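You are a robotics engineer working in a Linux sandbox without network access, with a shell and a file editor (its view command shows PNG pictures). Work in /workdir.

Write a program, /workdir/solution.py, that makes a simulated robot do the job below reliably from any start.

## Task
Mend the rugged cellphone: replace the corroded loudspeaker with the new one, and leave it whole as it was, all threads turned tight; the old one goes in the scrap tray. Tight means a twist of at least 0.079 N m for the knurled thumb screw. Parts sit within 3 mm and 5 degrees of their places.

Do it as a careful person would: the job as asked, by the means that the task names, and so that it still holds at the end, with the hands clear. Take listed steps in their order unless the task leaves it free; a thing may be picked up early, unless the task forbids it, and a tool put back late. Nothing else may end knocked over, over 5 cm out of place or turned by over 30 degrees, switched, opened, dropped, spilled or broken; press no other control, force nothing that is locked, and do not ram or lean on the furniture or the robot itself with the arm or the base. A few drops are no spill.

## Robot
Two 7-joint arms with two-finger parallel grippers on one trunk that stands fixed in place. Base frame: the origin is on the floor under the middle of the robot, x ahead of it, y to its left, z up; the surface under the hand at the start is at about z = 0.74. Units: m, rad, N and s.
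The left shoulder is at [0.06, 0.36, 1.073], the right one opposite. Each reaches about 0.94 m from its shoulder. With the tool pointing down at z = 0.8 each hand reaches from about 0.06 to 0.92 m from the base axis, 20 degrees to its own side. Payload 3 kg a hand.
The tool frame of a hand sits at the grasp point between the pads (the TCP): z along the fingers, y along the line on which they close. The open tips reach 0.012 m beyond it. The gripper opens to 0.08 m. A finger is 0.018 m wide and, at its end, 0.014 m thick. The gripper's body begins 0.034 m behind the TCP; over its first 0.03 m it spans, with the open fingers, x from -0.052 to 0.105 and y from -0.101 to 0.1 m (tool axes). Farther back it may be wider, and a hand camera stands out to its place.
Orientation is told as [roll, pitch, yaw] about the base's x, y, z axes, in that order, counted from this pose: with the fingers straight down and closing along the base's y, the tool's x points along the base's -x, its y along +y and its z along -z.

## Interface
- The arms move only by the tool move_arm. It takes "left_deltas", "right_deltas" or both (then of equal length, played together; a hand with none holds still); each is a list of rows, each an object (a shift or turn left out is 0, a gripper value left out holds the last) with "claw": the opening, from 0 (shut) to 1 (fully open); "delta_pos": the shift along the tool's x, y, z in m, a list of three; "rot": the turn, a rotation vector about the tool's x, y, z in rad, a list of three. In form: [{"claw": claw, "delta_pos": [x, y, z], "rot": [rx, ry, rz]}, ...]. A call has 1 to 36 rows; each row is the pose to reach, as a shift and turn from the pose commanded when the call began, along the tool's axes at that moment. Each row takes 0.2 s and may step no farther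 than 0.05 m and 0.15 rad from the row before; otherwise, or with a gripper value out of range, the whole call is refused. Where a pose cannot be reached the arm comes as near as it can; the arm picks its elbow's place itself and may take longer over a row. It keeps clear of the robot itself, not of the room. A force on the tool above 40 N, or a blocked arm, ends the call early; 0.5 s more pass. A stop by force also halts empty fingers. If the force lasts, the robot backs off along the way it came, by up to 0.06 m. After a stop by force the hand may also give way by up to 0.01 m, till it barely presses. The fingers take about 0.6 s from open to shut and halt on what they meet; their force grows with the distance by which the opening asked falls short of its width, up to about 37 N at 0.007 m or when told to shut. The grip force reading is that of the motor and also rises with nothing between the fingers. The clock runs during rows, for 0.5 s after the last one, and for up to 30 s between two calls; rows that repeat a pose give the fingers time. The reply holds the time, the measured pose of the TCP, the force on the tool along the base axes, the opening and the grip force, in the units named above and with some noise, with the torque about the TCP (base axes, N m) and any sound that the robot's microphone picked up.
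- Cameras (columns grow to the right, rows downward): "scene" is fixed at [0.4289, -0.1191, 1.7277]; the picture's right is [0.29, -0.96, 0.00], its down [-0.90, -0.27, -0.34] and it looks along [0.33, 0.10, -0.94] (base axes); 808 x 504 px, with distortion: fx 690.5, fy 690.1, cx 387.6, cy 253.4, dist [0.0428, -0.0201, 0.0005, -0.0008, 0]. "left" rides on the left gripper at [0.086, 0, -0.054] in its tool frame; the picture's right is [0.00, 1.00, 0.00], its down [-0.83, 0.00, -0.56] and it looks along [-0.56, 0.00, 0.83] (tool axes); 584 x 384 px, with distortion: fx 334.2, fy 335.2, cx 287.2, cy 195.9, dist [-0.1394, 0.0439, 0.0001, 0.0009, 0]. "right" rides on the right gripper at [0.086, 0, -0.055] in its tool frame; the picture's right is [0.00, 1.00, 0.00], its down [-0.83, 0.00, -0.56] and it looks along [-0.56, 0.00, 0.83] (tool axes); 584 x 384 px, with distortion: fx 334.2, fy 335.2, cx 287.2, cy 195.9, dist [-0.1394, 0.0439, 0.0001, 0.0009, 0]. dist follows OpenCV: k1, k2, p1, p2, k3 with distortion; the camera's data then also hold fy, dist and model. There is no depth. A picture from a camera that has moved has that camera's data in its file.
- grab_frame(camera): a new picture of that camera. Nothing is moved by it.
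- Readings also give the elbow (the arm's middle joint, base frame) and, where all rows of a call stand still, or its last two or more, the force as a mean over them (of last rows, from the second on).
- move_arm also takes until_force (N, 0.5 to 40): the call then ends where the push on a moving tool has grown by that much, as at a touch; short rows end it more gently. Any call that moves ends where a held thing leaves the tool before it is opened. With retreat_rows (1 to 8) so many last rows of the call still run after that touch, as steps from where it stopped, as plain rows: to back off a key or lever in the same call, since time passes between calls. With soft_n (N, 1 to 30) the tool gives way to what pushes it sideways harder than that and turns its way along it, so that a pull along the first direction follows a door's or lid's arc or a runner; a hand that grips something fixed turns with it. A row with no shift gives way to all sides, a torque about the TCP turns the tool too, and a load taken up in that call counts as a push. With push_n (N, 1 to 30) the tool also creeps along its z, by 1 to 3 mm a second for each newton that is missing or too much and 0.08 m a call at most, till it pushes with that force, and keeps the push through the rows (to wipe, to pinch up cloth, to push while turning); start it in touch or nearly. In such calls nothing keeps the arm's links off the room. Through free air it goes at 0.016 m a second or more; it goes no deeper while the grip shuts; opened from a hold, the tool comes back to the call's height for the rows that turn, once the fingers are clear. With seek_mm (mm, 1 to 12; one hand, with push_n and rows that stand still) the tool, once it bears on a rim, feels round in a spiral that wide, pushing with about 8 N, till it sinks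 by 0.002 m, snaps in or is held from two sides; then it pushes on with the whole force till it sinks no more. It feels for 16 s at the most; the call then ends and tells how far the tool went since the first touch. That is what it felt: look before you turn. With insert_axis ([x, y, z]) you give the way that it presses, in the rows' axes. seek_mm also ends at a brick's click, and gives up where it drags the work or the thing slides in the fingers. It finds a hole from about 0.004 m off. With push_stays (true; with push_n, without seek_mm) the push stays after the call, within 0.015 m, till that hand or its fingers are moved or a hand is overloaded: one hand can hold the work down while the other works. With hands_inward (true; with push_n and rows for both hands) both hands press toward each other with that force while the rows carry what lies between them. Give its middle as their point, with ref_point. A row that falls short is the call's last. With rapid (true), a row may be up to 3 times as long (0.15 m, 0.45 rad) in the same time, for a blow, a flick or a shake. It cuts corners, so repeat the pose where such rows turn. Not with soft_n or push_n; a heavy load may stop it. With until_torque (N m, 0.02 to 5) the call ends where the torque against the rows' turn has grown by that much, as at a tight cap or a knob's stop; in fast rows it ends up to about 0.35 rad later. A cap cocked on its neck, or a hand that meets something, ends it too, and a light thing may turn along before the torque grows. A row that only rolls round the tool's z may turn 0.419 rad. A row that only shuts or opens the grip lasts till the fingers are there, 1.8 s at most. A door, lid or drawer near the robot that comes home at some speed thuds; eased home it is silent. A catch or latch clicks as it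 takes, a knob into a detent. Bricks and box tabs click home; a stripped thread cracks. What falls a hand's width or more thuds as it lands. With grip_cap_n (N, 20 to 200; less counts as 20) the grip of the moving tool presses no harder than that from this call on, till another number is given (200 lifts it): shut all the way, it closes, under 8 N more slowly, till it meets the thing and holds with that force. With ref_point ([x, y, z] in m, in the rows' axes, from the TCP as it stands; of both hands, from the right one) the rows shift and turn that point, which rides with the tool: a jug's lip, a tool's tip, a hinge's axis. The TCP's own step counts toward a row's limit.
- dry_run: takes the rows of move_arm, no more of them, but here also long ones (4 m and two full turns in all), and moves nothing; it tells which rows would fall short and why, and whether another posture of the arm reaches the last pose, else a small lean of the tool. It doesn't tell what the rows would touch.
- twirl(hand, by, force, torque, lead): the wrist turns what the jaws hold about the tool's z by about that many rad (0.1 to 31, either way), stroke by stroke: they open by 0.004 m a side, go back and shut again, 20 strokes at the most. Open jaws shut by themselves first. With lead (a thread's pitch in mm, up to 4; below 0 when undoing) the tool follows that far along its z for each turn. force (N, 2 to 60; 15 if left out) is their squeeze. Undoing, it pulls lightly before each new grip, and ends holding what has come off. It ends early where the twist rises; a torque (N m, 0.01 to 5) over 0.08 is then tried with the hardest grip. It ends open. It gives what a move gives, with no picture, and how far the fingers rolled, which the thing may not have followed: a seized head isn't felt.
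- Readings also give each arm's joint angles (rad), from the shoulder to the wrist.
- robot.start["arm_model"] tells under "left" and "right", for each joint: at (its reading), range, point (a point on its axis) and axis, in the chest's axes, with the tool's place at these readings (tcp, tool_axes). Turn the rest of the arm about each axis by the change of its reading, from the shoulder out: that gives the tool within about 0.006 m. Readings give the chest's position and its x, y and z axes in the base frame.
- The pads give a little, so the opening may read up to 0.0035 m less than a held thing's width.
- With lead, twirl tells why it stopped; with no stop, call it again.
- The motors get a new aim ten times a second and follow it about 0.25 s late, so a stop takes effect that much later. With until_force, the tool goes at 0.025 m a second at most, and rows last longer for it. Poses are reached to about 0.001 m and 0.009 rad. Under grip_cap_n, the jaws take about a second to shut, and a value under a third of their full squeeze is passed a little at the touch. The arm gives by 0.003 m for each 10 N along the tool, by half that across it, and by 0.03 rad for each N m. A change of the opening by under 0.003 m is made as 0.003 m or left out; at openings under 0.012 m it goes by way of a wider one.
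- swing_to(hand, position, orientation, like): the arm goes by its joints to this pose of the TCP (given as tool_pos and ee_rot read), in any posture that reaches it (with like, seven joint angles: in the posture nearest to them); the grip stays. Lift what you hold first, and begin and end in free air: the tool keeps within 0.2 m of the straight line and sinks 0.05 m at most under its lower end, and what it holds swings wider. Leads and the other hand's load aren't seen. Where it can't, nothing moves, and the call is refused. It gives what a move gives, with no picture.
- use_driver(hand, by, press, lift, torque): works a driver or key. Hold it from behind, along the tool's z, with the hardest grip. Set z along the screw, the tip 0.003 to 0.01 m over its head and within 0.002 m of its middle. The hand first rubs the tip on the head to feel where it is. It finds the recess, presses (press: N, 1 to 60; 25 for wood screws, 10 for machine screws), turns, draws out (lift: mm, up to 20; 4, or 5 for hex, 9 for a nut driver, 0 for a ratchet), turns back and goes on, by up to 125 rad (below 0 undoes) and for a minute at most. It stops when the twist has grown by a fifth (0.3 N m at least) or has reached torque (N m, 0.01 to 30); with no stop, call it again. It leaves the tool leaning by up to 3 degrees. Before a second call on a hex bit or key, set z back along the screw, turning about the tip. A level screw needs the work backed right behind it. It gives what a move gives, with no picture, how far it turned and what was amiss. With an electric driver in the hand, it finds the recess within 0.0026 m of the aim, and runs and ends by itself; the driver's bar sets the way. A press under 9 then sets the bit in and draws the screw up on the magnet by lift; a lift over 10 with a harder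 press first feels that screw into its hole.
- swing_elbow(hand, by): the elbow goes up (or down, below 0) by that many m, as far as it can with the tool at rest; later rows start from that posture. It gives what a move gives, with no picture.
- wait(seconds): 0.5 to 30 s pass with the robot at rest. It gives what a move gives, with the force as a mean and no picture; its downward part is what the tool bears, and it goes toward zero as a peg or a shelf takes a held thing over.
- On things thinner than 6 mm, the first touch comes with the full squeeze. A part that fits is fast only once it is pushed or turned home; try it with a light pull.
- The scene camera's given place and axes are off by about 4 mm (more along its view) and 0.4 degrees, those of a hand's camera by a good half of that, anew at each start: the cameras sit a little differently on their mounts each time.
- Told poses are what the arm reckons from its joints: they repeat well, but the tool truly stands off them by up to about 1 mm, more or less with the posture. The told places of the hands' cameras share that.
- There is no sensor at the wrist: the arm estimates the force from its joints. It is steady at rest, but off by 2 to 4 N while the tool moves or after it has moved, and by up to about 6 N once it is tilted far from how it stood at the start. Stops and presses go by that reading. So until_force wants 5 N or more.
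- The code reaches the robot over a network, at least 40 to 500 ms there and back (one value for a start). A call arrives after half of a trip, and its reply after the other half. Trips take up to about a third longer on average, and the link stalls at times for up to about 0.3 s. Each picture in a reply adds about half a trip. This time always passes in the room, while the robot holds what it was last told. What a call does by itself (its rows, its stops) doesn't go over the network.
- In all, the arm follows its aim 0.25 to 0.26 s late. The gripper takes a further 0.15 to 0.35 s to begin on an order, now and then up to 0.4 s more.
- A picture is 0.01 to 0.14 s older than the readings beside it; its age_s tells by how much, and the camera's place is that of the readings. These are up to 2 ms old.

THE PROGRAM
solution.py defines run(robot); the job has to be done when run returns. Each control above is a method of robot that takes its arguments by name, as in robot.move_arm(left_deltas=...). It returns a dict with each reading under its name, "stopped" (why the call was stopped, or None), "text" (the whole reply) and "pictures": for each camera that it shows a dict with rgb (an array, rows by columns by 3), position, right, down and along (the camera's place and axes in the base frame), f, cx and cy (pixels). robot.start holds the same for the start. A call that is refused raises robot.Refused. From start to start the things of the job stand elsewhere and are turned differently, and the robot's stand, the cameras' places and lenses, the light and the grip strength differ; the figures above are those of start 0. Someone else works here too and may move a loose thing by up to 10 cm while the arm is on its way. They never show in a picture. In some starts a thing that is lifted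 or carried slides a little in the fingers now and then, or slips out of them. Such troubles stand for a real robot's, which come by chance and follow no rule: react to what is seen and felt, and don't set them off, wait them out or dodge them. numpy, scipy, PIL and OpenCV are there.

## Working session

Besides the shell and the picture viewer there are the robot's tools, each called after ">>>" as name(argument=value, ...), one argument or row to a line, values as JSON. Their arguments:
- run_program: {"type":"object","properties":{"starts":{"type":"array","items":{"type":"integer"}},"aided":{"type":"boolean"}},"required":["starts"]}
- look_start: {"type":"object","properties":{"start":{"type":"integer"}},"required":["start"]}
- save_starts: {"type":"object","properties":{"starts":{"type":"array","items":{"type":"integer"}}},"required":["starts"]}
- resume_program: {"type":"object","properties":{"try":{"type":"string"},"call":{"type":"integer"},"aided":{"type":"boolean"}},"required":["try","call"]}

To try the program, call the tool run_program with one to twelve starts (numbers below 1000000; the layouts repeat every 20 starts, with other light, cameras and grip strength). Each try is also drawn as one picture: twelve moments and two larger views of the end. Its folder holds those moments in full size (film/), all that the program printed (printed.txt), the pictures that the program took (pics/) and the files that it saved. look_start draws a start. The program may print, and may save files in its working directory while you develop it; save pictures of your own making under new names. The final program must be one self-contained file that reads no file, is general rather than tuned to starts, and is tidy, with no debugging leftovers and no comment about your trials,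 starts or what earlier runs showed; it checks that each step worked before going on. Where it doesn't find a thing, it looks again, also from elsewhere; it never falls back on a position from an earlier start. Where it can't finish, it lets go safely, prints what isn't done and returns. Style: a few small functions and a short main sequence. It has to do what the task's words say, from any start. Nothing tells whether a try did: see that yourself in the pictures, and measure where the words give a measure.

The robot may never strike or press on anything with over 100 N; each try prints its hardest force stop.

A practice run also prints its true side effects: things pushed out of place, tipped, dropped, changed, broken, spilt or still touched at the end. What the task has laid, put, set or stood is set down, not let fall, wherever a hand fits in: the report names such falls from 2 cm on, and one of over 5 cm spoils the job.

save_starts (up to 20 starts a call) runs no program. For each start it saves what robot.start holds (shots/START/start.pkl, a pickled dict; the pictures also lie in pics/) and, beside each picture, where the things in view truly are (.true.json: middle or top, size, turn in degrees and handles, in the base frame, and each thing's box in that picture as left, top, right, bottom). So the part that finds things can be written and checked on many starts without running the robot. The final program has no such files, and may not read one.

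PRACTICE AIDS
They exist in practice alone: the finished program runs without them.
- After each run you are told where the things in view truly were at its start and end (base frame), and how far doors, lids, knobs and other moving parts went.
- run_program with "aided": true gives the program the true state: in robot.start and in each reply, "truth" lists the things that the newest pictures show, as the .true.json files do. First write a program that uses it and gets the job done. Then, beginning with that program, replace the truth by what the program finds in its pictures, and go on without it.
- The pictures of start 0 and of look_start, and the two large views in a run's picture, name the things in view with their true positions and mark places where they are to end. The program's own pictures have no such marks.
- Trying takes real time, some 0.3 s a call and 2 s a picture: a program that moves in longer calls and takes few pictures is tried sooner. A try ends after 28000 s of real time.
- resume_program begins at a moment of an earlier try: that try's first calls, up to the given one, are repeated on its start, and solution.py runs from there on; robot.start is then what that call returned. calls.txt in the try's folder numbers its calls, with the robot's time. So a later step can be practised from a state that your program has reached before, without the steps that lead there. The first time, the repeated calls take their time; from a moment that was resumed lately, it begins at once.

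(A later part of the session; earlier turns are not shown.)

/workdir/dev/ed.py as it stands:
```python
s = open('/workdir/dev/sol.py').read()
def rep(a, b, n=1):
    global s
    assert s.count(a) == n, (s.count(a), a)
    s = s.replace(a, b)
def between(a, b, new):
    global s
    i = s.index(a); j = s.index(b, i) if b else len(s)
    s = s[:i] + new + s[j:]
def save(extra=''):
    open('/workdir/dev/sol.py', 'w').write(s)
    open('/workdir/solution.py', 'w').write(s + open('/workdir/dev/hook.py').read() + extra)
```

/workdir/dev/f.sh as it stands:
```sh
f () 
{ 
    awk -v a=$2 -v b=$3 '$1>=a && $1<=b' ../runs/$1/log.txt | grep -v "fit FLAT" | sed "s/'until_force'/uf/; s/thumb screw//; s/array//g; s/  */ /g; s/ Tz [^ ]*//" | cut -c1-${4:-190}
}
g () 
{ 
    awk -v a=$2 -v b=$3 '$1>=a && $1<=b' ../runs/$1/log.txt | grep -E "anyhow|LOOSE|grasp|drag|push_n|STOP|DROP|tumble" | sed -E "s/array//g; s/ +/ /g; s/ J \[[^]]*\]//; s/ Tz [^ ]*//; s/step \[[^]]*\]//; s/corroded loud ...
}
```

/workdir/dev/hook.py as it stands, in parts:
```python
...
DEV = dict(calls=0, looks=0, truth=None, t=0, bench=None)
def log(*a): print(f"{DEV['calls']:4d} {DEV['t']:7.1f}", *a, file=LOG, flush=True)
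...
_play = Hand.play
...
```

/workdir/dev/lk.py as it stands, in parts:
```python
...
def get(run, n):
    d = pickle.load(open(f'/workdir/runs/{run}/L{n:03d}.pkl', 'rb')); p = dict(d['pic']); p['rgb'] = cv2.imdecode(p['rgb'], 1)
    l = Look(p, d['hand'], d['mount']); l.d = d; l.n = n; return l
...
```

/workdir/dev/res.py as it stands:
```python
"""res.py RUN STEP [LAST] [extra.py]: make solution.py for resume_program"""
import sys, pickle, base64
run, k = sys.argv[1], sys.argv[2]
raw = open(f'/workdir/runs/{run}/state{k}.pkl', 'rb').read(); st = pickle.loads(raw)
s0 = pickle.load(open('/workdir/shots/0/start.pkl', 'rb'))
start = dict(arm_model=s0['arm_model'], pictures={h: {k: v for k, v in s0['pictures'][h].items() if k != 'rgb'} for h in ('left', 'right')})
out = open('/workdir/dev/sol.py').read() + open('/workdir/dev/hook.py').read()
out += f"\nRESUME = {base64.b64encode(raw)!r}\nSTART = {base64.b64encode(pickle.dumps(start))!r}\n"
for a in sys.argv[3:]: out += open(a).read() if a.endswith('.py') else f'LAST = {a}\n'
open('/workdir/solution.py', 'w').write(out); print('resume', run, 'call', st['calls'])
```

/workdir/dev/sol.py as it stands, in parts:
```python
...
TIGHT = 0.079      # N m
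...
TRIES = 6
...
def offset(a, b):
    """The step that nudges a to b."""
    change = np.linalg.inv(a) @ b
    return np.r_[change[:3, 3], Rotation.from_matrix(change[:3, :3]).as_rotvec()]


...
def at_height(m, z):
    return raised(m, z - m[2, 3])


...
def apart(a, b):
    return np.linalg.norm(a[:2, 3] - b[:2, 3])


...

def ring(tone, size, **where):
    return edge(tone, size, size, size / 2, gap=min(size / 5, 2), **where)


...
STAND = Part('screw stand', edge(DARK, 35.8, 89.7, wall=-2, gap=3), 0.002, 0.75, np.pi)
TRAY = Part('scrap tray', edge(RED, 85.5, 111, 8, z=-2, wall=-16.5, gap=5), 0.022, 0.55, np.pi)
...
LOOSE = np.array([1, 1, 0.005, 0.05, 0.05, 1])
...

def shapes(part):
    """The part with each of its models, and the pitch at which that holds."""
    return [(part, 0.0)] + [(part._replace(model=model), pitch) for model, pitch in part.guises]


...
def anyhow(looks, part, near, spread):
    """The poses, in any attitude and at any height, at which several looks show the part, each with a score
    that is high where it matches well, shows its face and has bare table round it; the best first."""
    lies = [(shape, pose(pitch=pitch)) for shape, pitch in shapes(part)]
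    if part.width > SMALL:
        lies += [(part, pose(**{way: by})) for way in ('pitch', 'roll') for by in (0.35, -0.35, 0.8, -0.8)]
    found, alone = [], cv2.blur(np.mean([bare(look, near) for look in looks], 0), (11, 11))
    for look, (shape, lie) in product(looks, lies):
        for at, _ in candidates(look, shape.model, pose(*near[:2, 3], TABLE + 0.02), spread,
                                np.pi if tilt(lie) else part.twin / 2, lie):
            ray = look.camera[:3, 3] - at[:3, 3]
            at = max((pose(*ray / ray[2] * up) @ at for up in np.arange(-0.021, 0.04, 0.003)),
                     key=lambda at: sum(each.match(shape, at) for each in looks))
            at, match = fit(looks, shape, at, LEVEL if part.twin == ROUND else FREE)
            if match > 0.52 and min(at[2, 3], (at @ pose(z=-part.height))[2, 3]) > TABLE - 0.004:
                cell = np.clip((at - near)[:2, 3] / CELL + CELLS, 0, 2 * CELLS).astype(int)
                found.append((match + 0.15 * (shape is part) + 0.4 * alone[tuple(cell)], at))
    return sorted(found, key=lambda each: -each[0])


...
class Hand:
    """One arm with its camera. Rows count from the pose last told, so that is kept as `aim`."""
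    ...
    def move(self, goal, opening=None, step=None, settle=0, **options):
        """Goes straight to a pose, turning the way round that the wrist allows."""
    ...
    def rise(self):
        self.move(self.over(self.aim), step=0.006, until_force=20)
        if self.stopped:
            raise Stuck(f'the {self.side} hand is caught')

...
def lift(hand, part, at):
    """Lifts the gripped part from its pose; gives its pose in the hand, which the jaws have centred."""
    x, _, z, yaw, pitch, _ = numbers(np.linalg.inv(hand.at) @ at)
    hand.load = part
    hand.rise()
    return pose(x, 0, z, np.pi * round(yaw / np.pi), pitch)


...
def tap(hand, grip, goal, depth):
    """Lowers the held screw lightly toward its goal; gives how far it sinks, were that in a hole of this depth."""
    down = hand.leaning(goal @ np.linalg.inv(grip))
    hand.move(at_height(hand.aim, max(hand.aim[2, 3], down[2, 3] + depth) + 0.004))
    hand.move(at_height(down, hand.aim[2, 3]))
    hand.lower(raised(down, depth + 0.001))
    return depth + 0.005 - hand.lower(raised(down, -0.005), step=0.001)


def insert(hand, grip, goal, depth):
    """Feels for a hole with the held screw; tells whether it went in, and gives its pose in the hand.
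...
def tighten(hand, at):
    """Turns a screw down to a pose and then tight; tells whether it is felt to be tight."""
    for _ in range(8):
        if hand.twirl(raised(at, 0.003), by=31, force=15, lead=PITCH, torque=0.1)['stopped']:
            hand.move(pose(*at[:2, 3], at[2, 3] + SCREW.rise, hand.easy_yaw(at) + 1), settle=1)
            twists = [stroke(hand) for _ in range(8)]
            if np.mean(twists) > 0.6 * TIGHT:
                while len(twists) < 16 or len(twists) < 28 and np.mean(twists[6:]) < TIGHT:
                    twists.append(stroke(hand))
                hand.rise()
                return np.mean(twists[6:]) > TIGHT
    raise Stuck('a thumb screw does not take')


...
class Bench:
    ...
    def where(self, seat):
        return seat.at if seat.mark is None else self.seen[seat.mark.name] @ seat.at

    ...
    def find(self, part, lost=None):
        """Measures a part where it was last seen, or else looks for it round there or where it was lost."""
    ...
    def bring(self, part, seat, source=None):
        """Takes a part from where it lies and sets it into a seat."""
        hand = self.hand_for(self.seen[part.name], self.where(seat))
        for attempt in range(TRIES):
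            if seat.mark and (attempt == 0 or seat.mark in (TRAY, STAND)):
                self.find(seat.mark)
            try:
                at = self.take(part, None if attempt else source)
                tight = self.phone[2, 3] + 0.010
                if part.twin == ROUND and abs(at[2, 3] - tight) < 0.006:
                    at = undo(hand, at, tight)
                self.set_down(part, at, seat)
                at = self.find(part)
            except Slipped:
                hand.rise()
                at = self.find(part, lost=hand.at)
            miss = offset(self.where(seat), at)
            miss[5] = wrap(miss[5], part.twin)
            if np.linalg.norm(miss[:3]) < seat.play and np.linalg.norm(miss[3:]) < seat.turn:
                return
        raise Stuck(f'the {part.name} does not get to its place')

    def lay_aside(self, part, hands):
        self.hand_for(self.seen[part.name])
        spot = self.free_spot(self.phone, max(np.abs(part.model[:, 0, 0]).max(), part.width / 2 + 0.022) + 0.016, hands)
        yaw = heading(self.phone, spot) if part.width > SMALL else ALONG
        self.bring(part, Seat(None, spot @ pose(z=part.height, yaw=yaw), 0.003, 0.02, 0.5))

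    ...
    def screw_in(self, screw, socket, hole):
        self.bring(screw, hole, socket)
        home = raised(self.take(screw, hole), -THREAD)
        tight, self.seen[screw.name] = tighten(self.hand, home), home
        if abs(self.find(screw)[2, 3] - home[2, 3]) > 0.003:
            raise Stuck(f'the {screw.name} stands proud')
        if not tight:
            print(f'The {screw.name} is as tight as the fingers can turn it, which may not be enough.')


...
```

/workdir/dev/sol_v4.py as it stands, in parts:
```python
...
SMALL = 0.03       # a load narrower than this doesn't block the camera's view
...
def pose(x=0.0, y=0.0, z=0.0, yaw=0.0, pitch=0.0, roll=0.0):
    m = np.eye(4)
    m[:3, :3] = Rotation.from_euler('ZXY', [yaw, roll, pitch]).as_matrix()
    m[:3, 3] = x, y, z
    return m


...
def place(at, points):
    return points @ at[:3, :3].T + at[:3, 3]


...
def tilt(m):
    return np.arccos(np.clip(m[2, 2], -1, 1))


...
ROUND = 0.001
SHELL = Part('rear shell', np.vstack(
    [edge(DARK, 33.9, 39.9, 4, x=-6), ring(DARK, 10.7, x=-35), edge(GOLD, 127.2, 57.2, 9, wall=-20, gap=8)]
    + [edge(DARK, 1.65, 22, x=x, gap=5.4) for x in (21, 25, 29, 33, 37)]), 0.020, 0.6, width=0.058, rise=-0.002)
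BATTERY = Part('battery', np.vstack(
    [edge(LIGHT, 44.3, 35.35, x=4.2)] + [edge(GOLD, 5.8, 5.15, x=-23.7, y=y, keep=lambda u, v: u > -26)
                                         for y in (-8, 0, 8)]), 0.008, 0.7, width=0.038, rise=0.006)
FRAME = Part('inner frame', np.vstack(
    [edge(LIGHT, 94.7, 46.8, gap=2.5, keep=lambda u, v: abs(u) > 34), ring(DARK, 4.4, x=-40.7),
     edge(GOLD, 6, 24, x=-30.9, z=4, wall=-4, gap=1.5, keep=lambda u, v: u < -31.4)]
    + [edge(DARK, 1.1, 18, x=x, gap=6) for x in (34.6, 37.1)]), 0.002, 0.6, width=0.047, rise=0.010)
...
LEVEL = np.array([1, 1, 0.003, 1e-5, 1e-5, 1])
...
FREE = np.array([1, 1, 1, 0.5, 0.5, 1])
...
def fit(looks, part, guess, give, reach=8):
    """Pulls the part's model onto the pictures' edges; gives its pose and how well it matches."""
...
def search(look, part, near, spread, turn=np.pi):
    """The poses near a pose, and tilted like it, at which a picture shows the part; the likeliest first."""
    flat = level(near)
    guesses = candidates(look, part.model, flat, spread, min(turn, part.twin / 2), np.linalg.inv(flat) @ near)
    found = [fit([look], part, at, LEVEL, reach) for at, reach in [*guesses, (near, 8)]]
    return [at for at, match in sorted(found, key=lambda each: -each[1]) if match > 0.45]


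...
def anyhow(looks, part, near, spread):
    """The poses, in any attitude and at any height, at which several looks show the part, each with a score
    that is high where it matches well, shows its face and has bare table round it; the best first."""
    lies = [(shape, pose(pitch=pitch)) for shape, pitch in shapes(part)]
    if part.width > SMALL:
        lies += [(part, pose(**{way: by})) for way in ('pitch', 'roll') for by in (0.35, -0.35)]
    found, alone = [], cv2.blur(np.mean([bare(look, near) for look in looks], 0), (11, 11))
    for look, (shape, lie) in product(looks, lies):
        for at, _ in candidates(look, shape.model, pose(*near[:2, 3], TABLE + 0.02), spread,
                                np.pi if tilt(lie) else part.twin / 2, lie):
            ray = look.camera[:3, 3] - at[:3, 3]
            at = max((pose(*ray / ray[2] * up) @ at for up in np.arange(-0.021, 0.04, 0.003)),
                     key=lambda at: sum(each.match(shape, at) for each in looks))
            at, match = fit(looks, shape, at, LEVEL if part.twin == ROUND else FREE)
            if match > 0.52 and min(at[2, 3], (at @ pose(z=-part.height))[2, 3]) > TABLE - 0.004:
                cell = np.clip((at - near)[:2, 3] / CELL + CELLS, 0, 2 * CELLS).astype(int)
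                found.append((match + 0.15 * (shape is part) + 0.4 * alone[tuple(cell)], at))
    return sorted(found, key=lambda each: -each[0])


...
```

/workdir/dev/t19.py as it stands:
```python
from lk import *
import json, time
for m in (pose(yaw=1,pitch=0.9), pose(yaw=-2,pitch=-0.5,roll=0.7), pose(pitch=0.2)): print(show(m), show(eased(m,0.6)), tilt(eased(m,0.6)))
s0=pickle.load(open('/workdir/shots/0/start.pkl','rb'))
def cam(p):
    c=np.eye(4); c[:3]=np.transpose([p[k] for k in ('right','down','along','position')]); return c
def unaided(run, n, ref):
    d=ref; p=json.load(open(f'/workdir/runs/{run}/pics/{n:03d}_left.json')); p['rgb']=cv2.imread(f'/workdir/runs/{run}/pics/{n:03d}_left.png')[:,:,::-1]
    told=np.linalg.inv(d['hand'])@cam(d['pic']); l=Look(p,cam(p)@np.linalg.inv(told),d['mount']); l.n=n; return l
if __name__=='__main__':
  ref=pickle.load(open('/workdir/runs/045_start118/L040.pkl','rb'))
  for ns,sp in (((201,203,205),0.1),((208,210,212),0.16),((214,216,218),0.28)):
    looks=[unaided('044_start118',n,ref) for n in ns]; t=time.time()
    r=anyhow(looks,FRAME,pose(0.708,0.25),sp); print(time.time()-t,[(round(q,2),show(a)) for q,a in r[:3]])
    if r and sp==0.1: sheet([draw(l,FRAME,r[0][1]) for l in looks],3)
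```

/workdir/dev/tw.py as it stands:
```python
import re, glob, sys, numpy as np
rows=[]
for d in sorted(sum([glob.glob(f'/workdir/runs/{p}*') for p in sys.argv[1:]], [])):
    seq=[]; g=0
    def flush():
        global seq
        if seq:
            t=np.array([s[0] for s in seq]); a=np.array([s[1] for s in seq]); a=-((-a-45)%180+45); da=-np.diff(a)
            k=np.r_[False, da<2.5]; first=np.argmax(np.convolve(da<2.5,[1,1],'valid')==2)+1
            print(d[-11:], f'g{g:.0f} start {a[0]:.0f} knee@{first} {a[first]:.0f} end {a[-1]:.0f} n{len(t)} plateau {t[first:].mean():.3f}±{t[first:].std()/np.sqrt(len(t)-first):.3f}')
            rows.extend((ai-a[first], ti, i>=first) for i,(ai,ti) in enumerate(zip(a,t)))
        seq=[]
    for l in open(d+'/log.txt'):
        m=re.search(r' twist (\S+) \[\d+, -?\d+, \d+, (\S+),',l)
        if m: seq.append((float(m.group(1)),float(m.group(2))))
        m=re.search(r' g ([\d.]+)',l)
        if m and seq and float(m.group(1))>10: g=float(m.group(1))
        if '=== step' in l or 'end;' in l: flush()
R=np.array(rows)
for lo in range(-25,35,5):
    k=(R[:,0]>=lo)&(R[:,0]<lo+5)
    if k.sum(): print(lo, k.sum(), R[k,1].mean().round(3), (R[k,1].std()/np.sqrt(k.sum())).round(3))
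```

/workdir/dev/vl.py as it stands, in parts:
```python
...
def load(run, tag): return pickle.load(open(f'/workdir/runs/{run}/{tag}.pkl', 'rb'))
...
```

```bash
cd /workdir/dev; cat > e16.py <<'EOF'
from ed import *
rep("(0.35, -0.35, 0.8, -0.8)", "(0.35, -0.35, 0.7, -0.7)")
rep("""            at, match = fit(looks, shape, at, LEVEL if part.twin == ROUND else FREE)
""", """            for reach in (16, 8) if part.width > SMALL else (8,):
                at, match = fit(looks, shape, at, LEVEL if part.twin == ROUND else FREE, reach)
""")
save()
EOF
python3 e16.py; cat > t22.py <<'EOF'
from lk import *
import glob, time, re, importlib.util
from multiprocessing import Pool
import sol_v4
from t19 import unaided
jobs=[]; PARTS={p.name:p for p in (SHELL,BATTERY,FRAME)}
for d in sorted(glob.glob('/workdir/runs/025_start*')):
    for x in pickle.load(open(d+'/drops.pkl','rb')):
        if x['true'] and x['part'] in PARTS and x['true'][4]>3: jobs.append((d.split('/')[-1],x['part'],x['looks'][:3],x['true']))
for d in sorted(glob.glob('/workdir/runs/03[6-9]_start*')+glob.glob('/workdir/runs/04[35]_start*')):
    done=set()
    for l in open(d+'/log.txt'):
        m=re.search(r'anyhow (rear shell|battery|inner frame) (\[[\d, ]*\]).* true (\[.*\])',l)
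        if m and m.group(3) not in done and eval(m.group(3))[4]>3: done.add(m.group(3)); jobs.append((d.split('/')[-1],m.group(1),eval(m.group(2)),eval(m.group(3))))
for ns in ((201,203,205),(208,210,212),(214,216,218)): jobs.append(('044_start118','inner frame',ns,(708,231,774,89,41)))
def one(job):
    cv2.setNumThreads(1)
    run,name,ns,tr=job; part=PARTS[name]; tr=np.array(tr)
    looks=[unaided(run,n,pickle.load(open('/workdir/runs/045_start118/L040.pkl','rb'))) if run[:3]=='044' else get(run,n) for n in ns]
    out=f'{run[:3]}_{run[-3:]} {name[:3]} t{tr[4]:3.0f} z{tr[2]:.0f}'
    for f in (sol_v4.anyhow,anyhow):
        t=time.time(); r=f(looks,part,pose(tr[0]/1000-0.03,tr[1]/1000-0.02),0.1)
        c=lambda a: np.linalg.norm(place(a,np.array([0,0,-part.height/2]))*1000-tr[:3])
        out+=' | '+(f'{r[0][0]:.2f} t{np.degrees(tilt(r[0][1])):3.0f} e{c(r[0][1]):3.0f} n{sum(c(a)<6 for _,a in r):2d} bad{sum(c(a)>12 for _,a in r)}' if r else '-')+f' {time.time()-t:.0f}s'
    return out
if __name__=='__main__':
    print(len(jobs))
    for r in Pool(2).imap(one,jobs): print(r,flush=True)
EOF
sed -i 's/^for m in (pose(yaw=1.*$//' t19.py; OMP_NUM_THREADS=1 OPENBLAS_NUM_THREADS=1 timeout 570 python3 t22.py
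```

```text
65
025_t60 inn t 13 z754 | 1.05 t 13 e  2 n 5 bad0 11s | 1.05 t 14 e  2 n 6 bad2 20s
025_t61 rea t180 z750 | - 10s | - 19s
025_t61 bat t  5 z777 | 1.16 t  5 e  1 n 9 bad3 14s | 1.16 t  5 e  1 n13 bad4 27s
025_t61 inn t 24 z762 | 0.70 t 20 e  1 n 1 bad0 10s | - 19s
025_t62 rea t 25 z769 | 1.10 t 24 e  1 n 7 bad0 9s | 1.11 t 24 e  1 n11 bad0 19s
025_t63 bat t 18 z752 | 1.15 t 18 e  2 n 9 bad2 14s | 1.17 t 17 e  2 n14 bad0 28s
025_t63 inn t  8 z767 | 0.96 t  9 e  2 n 8 bad0 10s | 0.95 t  9 e  2 n10 bad0 21s
025_t64 rea t180 z750 | - 10s | - 20s
025_t64 bat t 16 z752 | 1.17 t 16 e  1 n 9 bad0 16s | 1.17 t 15 e  1 n14 bad1 29s
025_t64 inn t 18 z751 | 1.09 t 17 e  2 n 9 bad0 11s | 1.09 t 17 e  2 n16 bad2 21s
025_t66 rea t180 z750 | - 10s | - 19s
025_t66 bat t 11 z781 | 1.15 t 11 e  1 n 5 bad1 15s | 1.15 t 11 e  1 n16 bad0 28s
025_t67 inn t 13 z754 | 1.05 t 13 e  1 n 7 bad0 11s | 1.05 t 13 e  1 n 9 bad0 20s
025_t75 rea t180 z750 | - 9s | - 17s
025_t75 bat t 23 z757 | 1.19 t 24 e  1 n 9 bad0 14s | 1.19 t 24 e  1 n14 bad0 27s
025_t75 inn t  7 z777 | 1.05 t  8 e  2 n 5 bad0 10s | 1.05 t  8 e  2 n10 bad0 19s
025_t76 bat t 22 z756 | 1.19 t 23 e  1 n 9 bad0 14s | 1.19 t 23 e  1 n14 bad0 27s
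025_t76 inn t 29 z764 | 0.95 t 30 e  1 n 6 bad0 9s | 0.95 t 30 e  1 n11 bad1 19s
025_t77 rea t 20 z759 | 1.13 t 19 e  1 n 9 bad0 9s | 1.13 t 19 e  1 n13 bad0 20s
025_t78 inn t 12 z761 | 0.86 t 12 e  2 n 2 bad0 11s | 0.86 t 12 e  2 n 2 bad0 22s
039_t92 rea t  8 z785 | 1.12 t  8 e  0 n 5 bad0 10s | 1.12 t  8 e  0 n15 bad0 20s
039_t92 bat t 42 z762 | 1.10 t 43 e  1 n 3 bad0 15s | 1.10 t 43 e  1 n13 bad0 29s
039_t92 bat t 42 z762 | 1.07 t 42 e  1 n 3 bad0 16s | 1.07 t 42 e  1 n14 bad0 29s
039_t92 bat t 24 z755 | 1.20 t 25 e  1 n 5 bad0 15s | 1.20 t 25 e  1 n17 bad1 29s
039_t92 inn t 15 z757 | 1.11 t 15 e  2 n 4 bad0 11s | 1.12 t 15 e  2 n12 bad2 20s
039_t92 inn t 11 z753 | 1.16 t 11 e  2 n11 bad0 10s | 1.16 t 11 e  2 n17 bad0 20s
039_t92 bat t 11 z750 | 1.18 t 12 e  1 n10 bad0 14s | 1.18 t 12 e  1 n18 bad0 26s
039_t92 rea t 16 z767 | 0.72 t 16 e 12 n 0 bad3 9s | 1.12 t 16 e  1 n10 bad6 18s
039_t93 rea t 22 z775 | 0.71 t 22 e 12 n 0 bad4 9s | 1.12 t 22 e  1 n 6 bad6 18s
039_t93 bat t  7 z778 | 1.15 t  7 e  1 n 6 bad0 15s | 1.15 t  7 e  1 n 8 bad0 28s
039_t93 inn t 16 z757 | 1.10 t 16 e  3 n 4 bad0 10s | 1.10 t 16 e  3 n13 bad2 21s
039_t93 inn t 17 z758 | 1.08 t 16 e  1 n 6 bad0 11s | 1.09 t 16 e  1 n13 bad0 20s
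```

```bash
cd /workdir/dev; cat > e17.py <<'EOF'
from ed import *
rep("""    hand.load = part
    hand.rise()
""", """    hand.load = part._replace(height=part.height + extent(part) * abs(np.sin(pitch)))
    hand.rise()
""")
rep("""def ring(tone, size, **where):""", """def extent(part):
    \"\"\"Half the part's length.\"\"\"
    return np.abs(part.model[:, 0, 0]).max()


def ring(tone, size, **where):""")
rep("max(np.abs(part.model[:, 0, 0]).max(), part.width / 2 + 0.022)", "max(extent(part), part.width / 2 + 0.022)")
# keep extent() beside the parts
i = ed_i = None
save()
EOF
python3 e17.py; python3 - <<'EOF'
import sys; sys.path.insert(0,'/workdir/dev')
from ed import *
blk='''def extent(part):
    """Half the part's length."""
    return np.abs(part.model[:, 0, 0]).max()


'''
rep(blk,'')
rep('def shapes(part):', blk+'def shapes(part):')
save()
EOF
echo "LOST=('inner frame',708,250)" > x8.py; python3 res.py 045_start118 5 x8.py
```

```text
resume 045_start118 call 159
```

>>> resume_program(
  try="044_start118",
  call=173,
  aided=true,
)

```text
start 118: the program ran to its end; ended at 1638 s after 393 calls; force stops 0; side effects: none; picture: runs/048_start118/film.png
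truly, at the start (base frame, m): new loudspeaker middle [0.784, 0.036, 0.755], turned -95.0 degrees; yellow rear shell middle [0.708, 0.16, 0.771], turned -90.0 degrees; knurled thumb screw middle [0.708, 0.215, 0.782], turned -90.0 degrees; knurled thumb screw middle [0.708, 0.105, 0.782], turned -90.0 degrees; scrap tray top [0.67, 0.012, 0.744], turned 80.0 degrees; rugged cellphone middle [0.708, 0.16, 0.766], turned -90.0 degrees; scrap tray middle [0.67, 0.012, 0.751], turned 80.0 degrees; screw stand middle [0.788, 0.36, 0.746], turned -90.0 degrees
truly, at the end (base frame, m): yellow rear shell middle [0.708, 0.16, 0.771], turned -90.0 degrees; knurled thumb screw middle [0.708, 0.215, 0.782], turned -142.0 degrees; knurled thumb screw middle [0.708, 0.105, 0.782], turned -143.0 degrees; corroded loudspeaker middle [0.67, 0.012, 0.747], turned -10.0 degrees; scrap tray top [0.67, 0.012, 0.744], turned 80.0 degrees; module board middle [0.703, -0.625, 0.746], turned -90.0 degrees; screw stand middle [0.788, 0.359, 0.746], turned -90.0 degrees; rugged cellphone middle [0.708, 0.16, 0.766], turned -90.0 degrees; black thumb nut middle [0.603, 0.736, 0.753], turned -90.0 degrees
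calls 552 looks 80 t 1637.8
```

```bash
cd /workdir/dev; python3 sm.py 048; . ./f.sh; g 048_start118 160 225; f 048_start118 355 385 150 | grep -v "fit"
```

```text
048_start118 g42 |5 any(z774,t41) HELD@181:0.66[-1.3,0.1,0.6,-0.1,0.3,0.1] ok2.0 |6 ok-0.1 low@211:loudspeaker=0.48 |7 ok0.7 ok0.6 |8 seek[-0.5,-0.1,-0.8] ok-0.9 |9 SLIP@298 any(z744,t0) HELD@322:1.0[0.2,-0.0,-2.5,0.0,0.7,0.0] HELD@322:1.0[0.3,-0.0,1.4,0.0,0.7,0.0] ok-0.6 |10 HELD@346:0.87[0.1,-0.0,3.9,-0.1,-0.3,-0.0] ok0.6 |11 ok0.2x2 t05 t08 t21 t08 t05 t09 t05 t09 t12 t08 t05 t09 t09 t09 t12 t03 |12 ok0.1x2 t06 t06 t07 t04 t06 t13 t01 t18 t04 t07 t08 t2 t26 t12 t08 t02
 170 676.7 anyhow inner frame [3, 4, 5] [(0.94, ([707.4, 229.9, 772.5, 89.2, 41.1, -0.1]))] true [708, 231, 774, 89.0, 41]
 175 704.9 grasp ok inner frame [707.5 236.4 780.1 89.1 34.4 -0.1] true [708, 231, 774, 89.0, 41]
 183 725.4 move_ l 25 {uf: 6} [574.2 63.3 753.6 34.9 -7.1 0.1] F [ 0.8 0.3 -0.1] w 0.0456 g 40.9 STOP 
 189 732.9 fit LOOSE inner frame [8, 9] [573.1 63.8 741.7 35.0 -0.1 0.2] 0.98  true [573, 64, 743, 35.0, 0]
 193 737.5 fit LOOSE scrap tray [10, 11] [670.3 11.3 761.9 -10.1 -0.5 -0.2] 0.99  true [670, 12, 751, 80.0, 0]
 197 743.2 fit LOOSE OLD [12, 13] [707.8 132.3 768.2 -90.5 -0.5 -0.5] 0.97  true [708, 133, 764, -90.0, 0]
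 200 750.3 grasp ok OLD [707.8 132.2 777.0 -90.3 -0.0 -0.0] true [708, 133, 765, -90.0, 0]
 205 762.8 move_ l 22 {uf: 6} [670.6 10.8 759.7 -10.0 0.2 0.2] F [ 1.0 1.0 -0.1] w 0.0267 g 40.8 STOP 
 211 770.1 fit LOOSE OLD [15, 16] [672.6 11.9 745.3 -11.3 11.9 -2.0] 0.48  true [670, 12, 747, -10.0, 0]
 213 771.8 fit LOOSE OLD [15, 17] [669.4 11.3 751.9 -9.8 -0.6 0.1] 0.9  true [670, 12, 747, -10.0, 0]
 219 780.9 fit LOOSE new loudspeaker [19, 20] [783.7 35.3 759.9 -95.8 -0.3 -0.7] 1.0  true [784, 36, 755, -95.0, 0]
 222 788.8 grasp ok new loudspeaker [783.7 34.6 768.0 -95.3 -0.3 0.9] true [784, 36, 756, -95.0, 0]
 355 1046.1 move_ l 4 [668.0 159.1 845.2 -90.9 0.0 0.1] J [ 2 34 17 -15 -63] F [ 1.3 -0.7 1.6] w 0.0799 g 0.0 
 357 1047.9 move_ l 4 [708.5 159.0 826.3 -90.4 0.0 0.0] J [ 3 42 16 -16 -64] F [0.2 0.1 0.2] w 0.0799 g 0.1 
 359 1052.1 move_ l 16 [788.6 319.7 827.4 -0.2 -0.2 0.1] J [ 5 49 -2 2 2] F [-0.6 -0.5 -0.7] w 0.0799 g 0.0 
 361 1054.0 move_ l 4 [787.4 358.3 807.3 -0.2 0.2 -0.2] J [ 2 51 -2 2 -1] F [ 1.8 0.1 -1.3] w 0.0799 g 0.1 
 363 1055.9 move_ l 2 [788.1 383.3 807.7 -0.2 -0.2 0.1] J [ 0 51 -2 2 -3] F [-1.6 0.5 0.8] w 0.03 g 0.0 
 364 1060.8 move_ l 21 {uf: 8} [787.5 383.5 766.0 -0.2 -0.1 0.1] J [ 0 56 -2 2 -3] F [1.4 1.1 2.6] w 0.03 g 0.1 
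 365 1062.0 move_ l 1 [787.5 383.6 766.2 -0.7 -0.2 0.1] J [ 0 56 -2 2 -4] F [0.8 1.0 2.7] w 0.0148 g 41.4 
 365 1062.0 grasp ok upper [788.0 383.3 766.0 -0.4 -0.0 0.0] true [788, 384, 754, -104.0, 3]
 366 1064.6 move_ l 8 {uf: 20} [787.7 383.8 811.5 -0.7 -0.1 0.1] J [ 0 51 -2 2 -4] F [-0.4 0.6 -1.1] w 0.0148 g 40.8 
 367 1069.3 move_ l 20 [688.5 289.2 812.2 -0.3 0.3 0.1] J [ 8 36 -2 1 5] F [ 1.0 2.2 -0.2] w 0.0148 g 40.6 
 368 1069.3 insert grip [ 0.3 -0.8 -3.7 0.0 0.2 -0.0] goal [708.7 213.6 795.2 -0.5 -0.0 -0.0]
 369 1070.4 move_ l 1 [688.3 289.1 816.0 -0.3 0.3 0.1] J [ 8 35 -2 1 5] F [ 0.0 2.7 -1.6] w 0.0148 g 40.9 
 370 1073.1 move_ l 10 [708.1 218.7 815.6 -0.3 -0.3 0.1] J [13 39 -1 1 12] F [-0.8 2.6 1.1] w 0.0148 g 40.7 
 371 1075.2 move_ l 7 {uf: 6} [708.4 218.1 804.0 -0.3 -0.3 0.1] J [13 41 -1 1 12] F [0.5 0.1 1.1] w 0.0148 g 41.4 
 372 1077.1 move_ l 10 {uf: 6} [709.0 217.8 802.8 -0.3 -0.3 0.1] J [13 41 -1 1 12] F [2.5 0.9 1.3] w 0.0148 g 41.4 STOP 
 373 1078.0 move_ l 1 [708.3 218.1 807.0 -0.3 -0.3 0.1] J [13 41 -1 1 12] F [ 2.4 0.9 -1.4] w 0.0148 g 41.3 
 374 1078.9 move_ l 1 [708.1 214.9 807.1 -0.3 -0.3 0.1] J [14 41 -1 1 12] F [ 1.4 1.4 -1.8] w 0.0148 g 41.4 
 375 1080.0 move_ l 2 {uf: 6} [708.5 214.3 803.0 -0.3 -0.3 0.1] J [14 41 -1 1 12] F [0.3 1.1 0.1] w 0.0148 g 40.8 
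 376 1082.4 move_ l 10 {uf: 6} [708.2 213.9 799.1 -0.3 -0.4 0.2] J [14 42 -1 1 12] F [ 0.3 -0.5 0.6] w 0.0147 g 40.9 STOP 
 376 1082.4 put done True dz 0.2 taps 2 true [708, 215, 787, -103.0, 0]
 377 1083.8 move_ l 1 [708.2 213.9 799.1 -0.3 -0.4 0.2] J [14 42 -1 1 12] F [ 0.7 -0.5 0.5] w 0.0297 g 0.1 
 378 1084.8 move_ l 2 {uf: 20} [708.4 214.4 807.3 -0.3 -0.4 0.2] J [14 41 -1 1 12] F [-0.5 -0.1 -0.6] w 0.0297 g 0.1 
 379 1086.8 move_ l 4 [708.1 173.8 860.4 -0.3 0.1 0.2] J [17 37 -1 0 16] F [ 0.0 0.9 -0.5] w 0.0798 g 0.0 
 381 1088.7 move_ l 4 [708.3 213.9 839.8 -1.8 -0.2 -0.1] J [13 37 -1 1 10] F [-1.1 -0.6 0.8] w 0.0798 g 0.0 
 383 1092.7 move_ l 15 [668.5 158.7 845.9 -90.4 0.0 0.0] J [ 2 35 17 -15 -63] F [0.2 0.9 1.4] w 0.0798 g 0.0 
 385 1094.5 move_ l 4 [707.9 159.0 826.0 -90.4 0.0 0.0] J [ 3 42 16 -15 -64] F [0.7 1.9 1.1] w 0.0798 g 0.1 
```

```bash
cd /workdir/dev; grep -h "fit \(LOOSE\|FLAT\) \(new\|speaker\)\|put new\|put done" ../runs/048_start118/log.txt | sed -n 3,20p | sed 's/  */ /g; s/step \[[^]]*\]//' | cut -c1-170; grep -h calibrated ../runs/045_start118/log.txt; cat > t23.py <<'EOF'
import glob, pickle, re, numpy as np, collections
D=collections.defaultdict(list)
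TOP={'rear shell':10,'battery':4,'inner frame':-0.9,'new loudspeaker':3.5,'upper thumb screw':9,'lower thumb screw':9,'corroded loudspeaker':3.5}
for d in sorted(glob.glob('../runs/035_*')+glob.glob('../runs/04[358]_*')):
    for l in open(d+'/log.txt'):
        m=re.search(r'fit LOOSE (.*?) \[[\d, ]*\] \[([^\]]*)\] ([\d.]+) step .* true (\[.*\])',l)
        if m and m.group(1) in TOP and float(m.group(3))>0.7:
            a=np.array(m.group(2).split(),float); t=eval(m.group(4))
            if np.hypot(a[0]-t[0],a[1]-t[1])<5 and t[4]<3: D[m.group(1)].append([a[0]-t[0],a[1]-t[1],a[2]-t[2]-TOP[m.group(1)],np.hypot(a[4],a[5])])
np.set_printoptions(suppress=True,precision=2)
for k,v in D.items(): v=np.array(v); print(k,len(v),v.mean(0),v.std(0),'z',np.percentile(v[:,2],[0,5,95,100]),'tilt max',v[:,3].max())
EOF
python3 t23.py
```

```text
 219 780.9 fit LOOSE new loudspeaker [19, 20] [783.7 35.3 759.9 -95.8 -0.3 -0.7] 1.0  true [784, 36, 755, -95.0, 0]
 219 780.9 fit FLAT new loudspeaker [19, 20] [783.7 34.6 759.0 -95.3 -0.0 -0.0] 1.0  true [784, 36, 755, -95.0, 0]
 226 798.4 put new loudspeaker grip [-0.8 -0.0 -8.6 0.1 -0.4 -0.1] goal [564.2 -28.9 747.0 -90.0 0.0 0.0]
 228 805.0 put done True dz 0.7 true [564, -28, 744, -90.0, 1]
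 234 812.2 fit LOOSE new loudspeaker [22, 23] [564.3 -29.7 747.3 -90.1 -0.3 0.0] 1.0  true [564, -28, 743, -90.0, 0]
 234 812.2 fit FLAT new loudspeaker [22, 23] [564.3 -29.9 747.0 -90.1 -0.0 0.0] 1.0  true [564, -28, 743, -90.0, 0]
 238 816.5 fit LOOSE speaker pocket [24, 25] [707.8 132.3 761.0 -90.3 -0.9 -0.0] 0.93  true [708, 160, 766, -90.0, 0]
 238 816.5 fit FLAT speaker pocket [24, 25] [707.8 132.4 761.0 -90.2 -0.0 -0.0] 0.93  true [708, 160, 766, -90.0, 0]
 242 821.1 fit LOOSE new loudspeaker [26, 27] [563.8 -29.6 747.4 -90.3 -0.9 -0.2] 1.0  true [564, -28, 743, -90.0, 0]
 242 821.1 fit FLAT new loudspeaker [26, 27] [563.8 -29.8 747.0 -90.1 -0.0 -0.0] 1.0  true [564, -28, 743, -90.0, 0]
 250 840.7 put new loudspeaker grip [-0.7 -0.0 -8.7 -0.0 -0.5 0.0] goal [707.8 132.1 768.0 -90.2 -0.0 -0.0]
 252 845.1 put done True dz 0.6 true [708, 133, 765, -90.0, 1]
 258 851.6 fit LOOSE new loudspeaker [29, 30] [708.1 131.5 768.1 -89.9 -0.5 0.3] 1.0  true [708, 133, 764, -90.0, 0]
 258 851.6 fit FLAT new loudspeaker [29, 30] [708.1 131.4 768.0 -90.1 -0.0 0.0] 1.0  true [708, 133, 764, -90.0, 0]
 279 899.7 put done True dz -0.9 true [708, 160, 771, -91.0, 0]
 324 993.7 put done True dz -0.6 true [709, 161, 774, -91.0, 0]
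 348 1037.8 put done True dz 0.6 true [708, 159, 772, -90.0, 0]
 376 1082.4 put done True dz 0.2 taps 2 true [708, 215, 787, -103.0, 0]
  18    28.9 calibrated left [ 1.1 -0.3  0.2 -0.1 -0.1  0.0]
  40    61.0 calibrated right [ 1.4 -2.7  1.5 -0.1  0.1  0.1]
rear shell 283 [-0.17  0.01  0.22  0.29] [0.4  0.52 0.26 0.14] z [-0.7 -0.3  0.6  0.9] tilt max 0.6403124237432849
battery 108 [-0.32  0.15 -0.7   0.29] [0.51 0.61 0.47 0.17] z [-1.7  -1.4   0.07  0.6 ] tilt max 1.044030650891055
inner frame 132 [-0.15 -0.19 -0.02  0.24] [0.42 0.49 0.42 0.15] z [-1.1  -0.75  0.6   1.3 ] tilt max 0.806225774829855
corroded loudspeaker 51 [-0.13  0.17  0.9   1.01] [0.49 0.66 0.52 0.45] z [-0.6  0.1  1.5  2.5] tilt max 2.3021728866442674
new loudspeaker 58 [-0.05 -0.01  0.86  0.63] [0.43 0.81 0.44 0.39] z [-0.2   0.19  1.4   2.1 ] tilt max 1.5556349186104046
upper thumb screw 62 [ 0.14 -0.27 -0.82  0.62] [0.6  0.48 0.66 0.28] z [-2.8  -1.99  0.1   0.5 ] tilt max 1.3
lower thumb screw 57 [-0.12 -0.29 -0.81  0.68] [0.64 0.45 0.88 0.37] z [-2.7  -2.22  0.22  1.1 ] tilt max 1.6401219466856725
```

```bash
cd /workdir/dev; cat > e18.py <<'EOF'
from ed import *
rep("""    hand.move(at_height(hand.aim, max(hand.aim[2, 3], down[2, 3] + depth) + 0.004))
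""", """    if hand.stopped:
        hand.move(at_height(hand.aim, max(hand.aim[2, 3], down[2, 3] + depth) + 0.004))
""")
save()
EOF
python3 e18.py; python3 tw.py 034 035 043 045 048 | grep plateau | python3 -c "
import sys,re,numpy as np
R=np.array([[float(x) for x in re.search(r'g(\d+) start (\S+) knee@(\d+) (\S+) end (\S+) n(\d+) plateau ([\d.]+)',l).groups()] for l in sys.stdin])
for lo,hi in ((0,33),(33,36),(36,40),(40,50)):
    k=(R[:,0]>=lo)&(R[:,0]<hi); print(lo,hi,k.sum(),'plateau',R[k,6].mean().round(3),'+-',(R[k,6].std()/np.sqrt(k.sum())).round(3),'beyond knee',(R[k,3]-R[k,4]).mean().round(1),'turned',(R[k,1]-R[k,4]).mean().round(1))
"; grep -A52 "twirl.*STOP" ../runs/045_start115/log.txt | tail -50 | grep "twist\|move_ l 3" | sed 's/  */ /g; s/J \[[^]]*\]//' | cut -c1-130 | head -30
```

```text
0 33 10 plateau 0.085 +- 0.003 beyond knee 12.7 turned 33.9
33 36 12 plateau 0.091 +- 0.003 beyond knee 14.8 turned 33.5
36 40 12 plateau 0.089 +- 0.004 beyond knee 11.1 turned 33.9
40 50 20 plateau 0.094 +- 0.003 beyond knee 16.8 turned 36.6
 551 1842.1 move_ l 3 [658.3 154.5 794.2 -28.5 0.2 0.1]  F [-0.9 1.7 0.0] Tz 0.19 w 0.0148 g 28.8 
 552 1844.1 twist 0.08 [658, 155, 782, -104.0, 0]
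 554 1847.3 move_ l 3 [658.3 154.5 794.2 -33.4 0.3 0.1]  F [-1.7 -0.1 0.0] Tz 0.12 w 0.0148 g 29.5 
 555 1848.9 twist 0.04 [658, 155, 782, -108.0, 0]
 557 1851.9 move_ l 3 [658.2 154.5 794.2 -38.6 0.3 0.1]  F [-1.0 1.3 0.3] Tz 0.16 w 0.0148 g 28.9 
 558 1853.9 twist 0.06 [658, 155, 782, -113.0, 0]
 560 1857.2 move_ l 3 [658.2 154.5 794.1 -43.5 0.3 0.1]  F [-0.9 1.9 -0.3] Tz 0.12 w 0.0148 g 29.2 
 561 1858.8 twist 0.13 [658, 155, 782, -119.0, 0]
 563 1862.0 move_ l 3 [658.2 154.4 794.1 -48.6 0.3 0.1]  F [-0.8 0.8 -0.1] Tz 0.24 w 0.0148 g 28.7 
 564 1863.6 twist 0.16 [658, 155, 782, -123.0, 0]
 566 1866.8 move_ l 3 [658.1 154.4 794.1 -53.8 0.2 0.0]  F [-0.5 -0.4 -0.2] Tz 0.19 w 0.0148 g 29.6 
 567 1868.3 twist 0.05 [658, 155, 782, -128.0, 0]
 569 1871.5 move_ l 3 [658.1 154.3 794.2 -59.1 0.2 0.0]  F [-0.9 -0.5 -0.5] Tz 0.14 w 0.0148 g 29.0 
 570 1873.2 twist 0.08 [658, 155, 782, -129.0, 0]
 572 1876.2 move_ l 3 [658.1 154.3 794.2 -64.6 0.2 0.0]  F [-2.2 0.6 -2.3] Tz 0.31 w 0.0148 g 29.3 
 573 1878.1 twist 0.06 [658, 155, 782, -130.0, 0]
 575 1881.3 move_ l 3 [658.1 154.3 794.2 -69.4 0.2 0.0]  F [-1.2 0.2 -1.8] Tz 0.23 w 0.0148 g 29.0 
 576 1883.0 twist 0.11 [658, 155, 782, -131.0, 0]
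 578 1886.2 move_ l 3 [658.0 154.2 794.2 -74.6 0.2 0.0]  F [-0.7 0.5 -3.9] Tz 0.2 w 0.0148 g 29.0 
 579 1888.0 twist 0.07 [658, 155, 782, -132.0, 0]
 581 1891.4 move_ l 3 [658.0 154.1 794.3 -79.7 0.2 0.0]  F [ 0.4 0.6 -3.1] Tz 0.19 w 0.0148 g 29.1 
 582 1893.0 twist 0.11 [658, 155, 782, -134.0, 0]
 584 1896.2 move_ l 3 [657.9 154.5 794.3 -84.8 0.2 0.0]  F [-2.3 -1.6 -2.6] Tz 0.19 w 0.0148 g 28.9 
 585 1897.8 twist 0.1 [658, 155, 782, -136.0, 0]
 587 1901.0 move_ l 3 [657.9 154.5 794.3 -90.0 0.3 0.0]  F [-1.9 -0.6 -2.6] Tz 0.2 w 0.0148 g 29.0 
```

```bash
cd /workdir/dev; cat > e19.py <<'EOF'
from ed import *
rep("""        for attempt in range(TRIES):
            if seat.mark and (attempt == 0 or seat.mark in (TRAY, STAND)):
                self.find(seat.mark)
            try:
""", """        if seat.mark:
            self.find(seat.mark)
        for attempt in range(TRIES):
            try:
""")
rep("""            miss = offset(self.where(seat), at)
""", """            if seat.mark in (TRAY, STAND):
                self.find(seat.mark)
            miss = offset(self.where(seat), at)
""")
rep("tells whether it is felt to be tight.", "gives the twist that it is felt to bear.")
rep("len(twists) < 28 and", "len(twists) < 40 and")
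rep("return np.mean(twists[6:]) > TIGHT", "return np.mean(twists[6:])")
rep("tight, self.seen[screw.name] = tighten(", "twist, self.seen[screw.name] = tighten(")
rep("""        if not tight:
            print(f'The {screw.name} is as tight as the fingers can turn it, which may not be enough.')
""", """        if twist < TIGHT:
            print(f'The {screw.name} may not be tight: the fingers slip on it at {twist:.3f} N m.')
""")
save('''
import random
RANDOM = [random.choice([1, 2]), random.choice([11, 12])] + random.sample(range(3, 11), 3)
SKIP = {k for k in RANDOM if k in (1, 2, 11, 12) and random.random() < 0.5}
_play2 = Hand.play
def play2(self, path, opening=None, **options):
    if self.load and DEV.get('step') in SKIP and apart(self.aim, path[-1]) > 0.06 and not options:
        SKIP.discard(DEV['step']); return _play(self, path, opening, **options)
    return _play2(self, path, opening, **options)
Hand.play = play2
''')
EOF
python3 e19.py; awk 'length>120' sol.py
```

```text
(no output)
```

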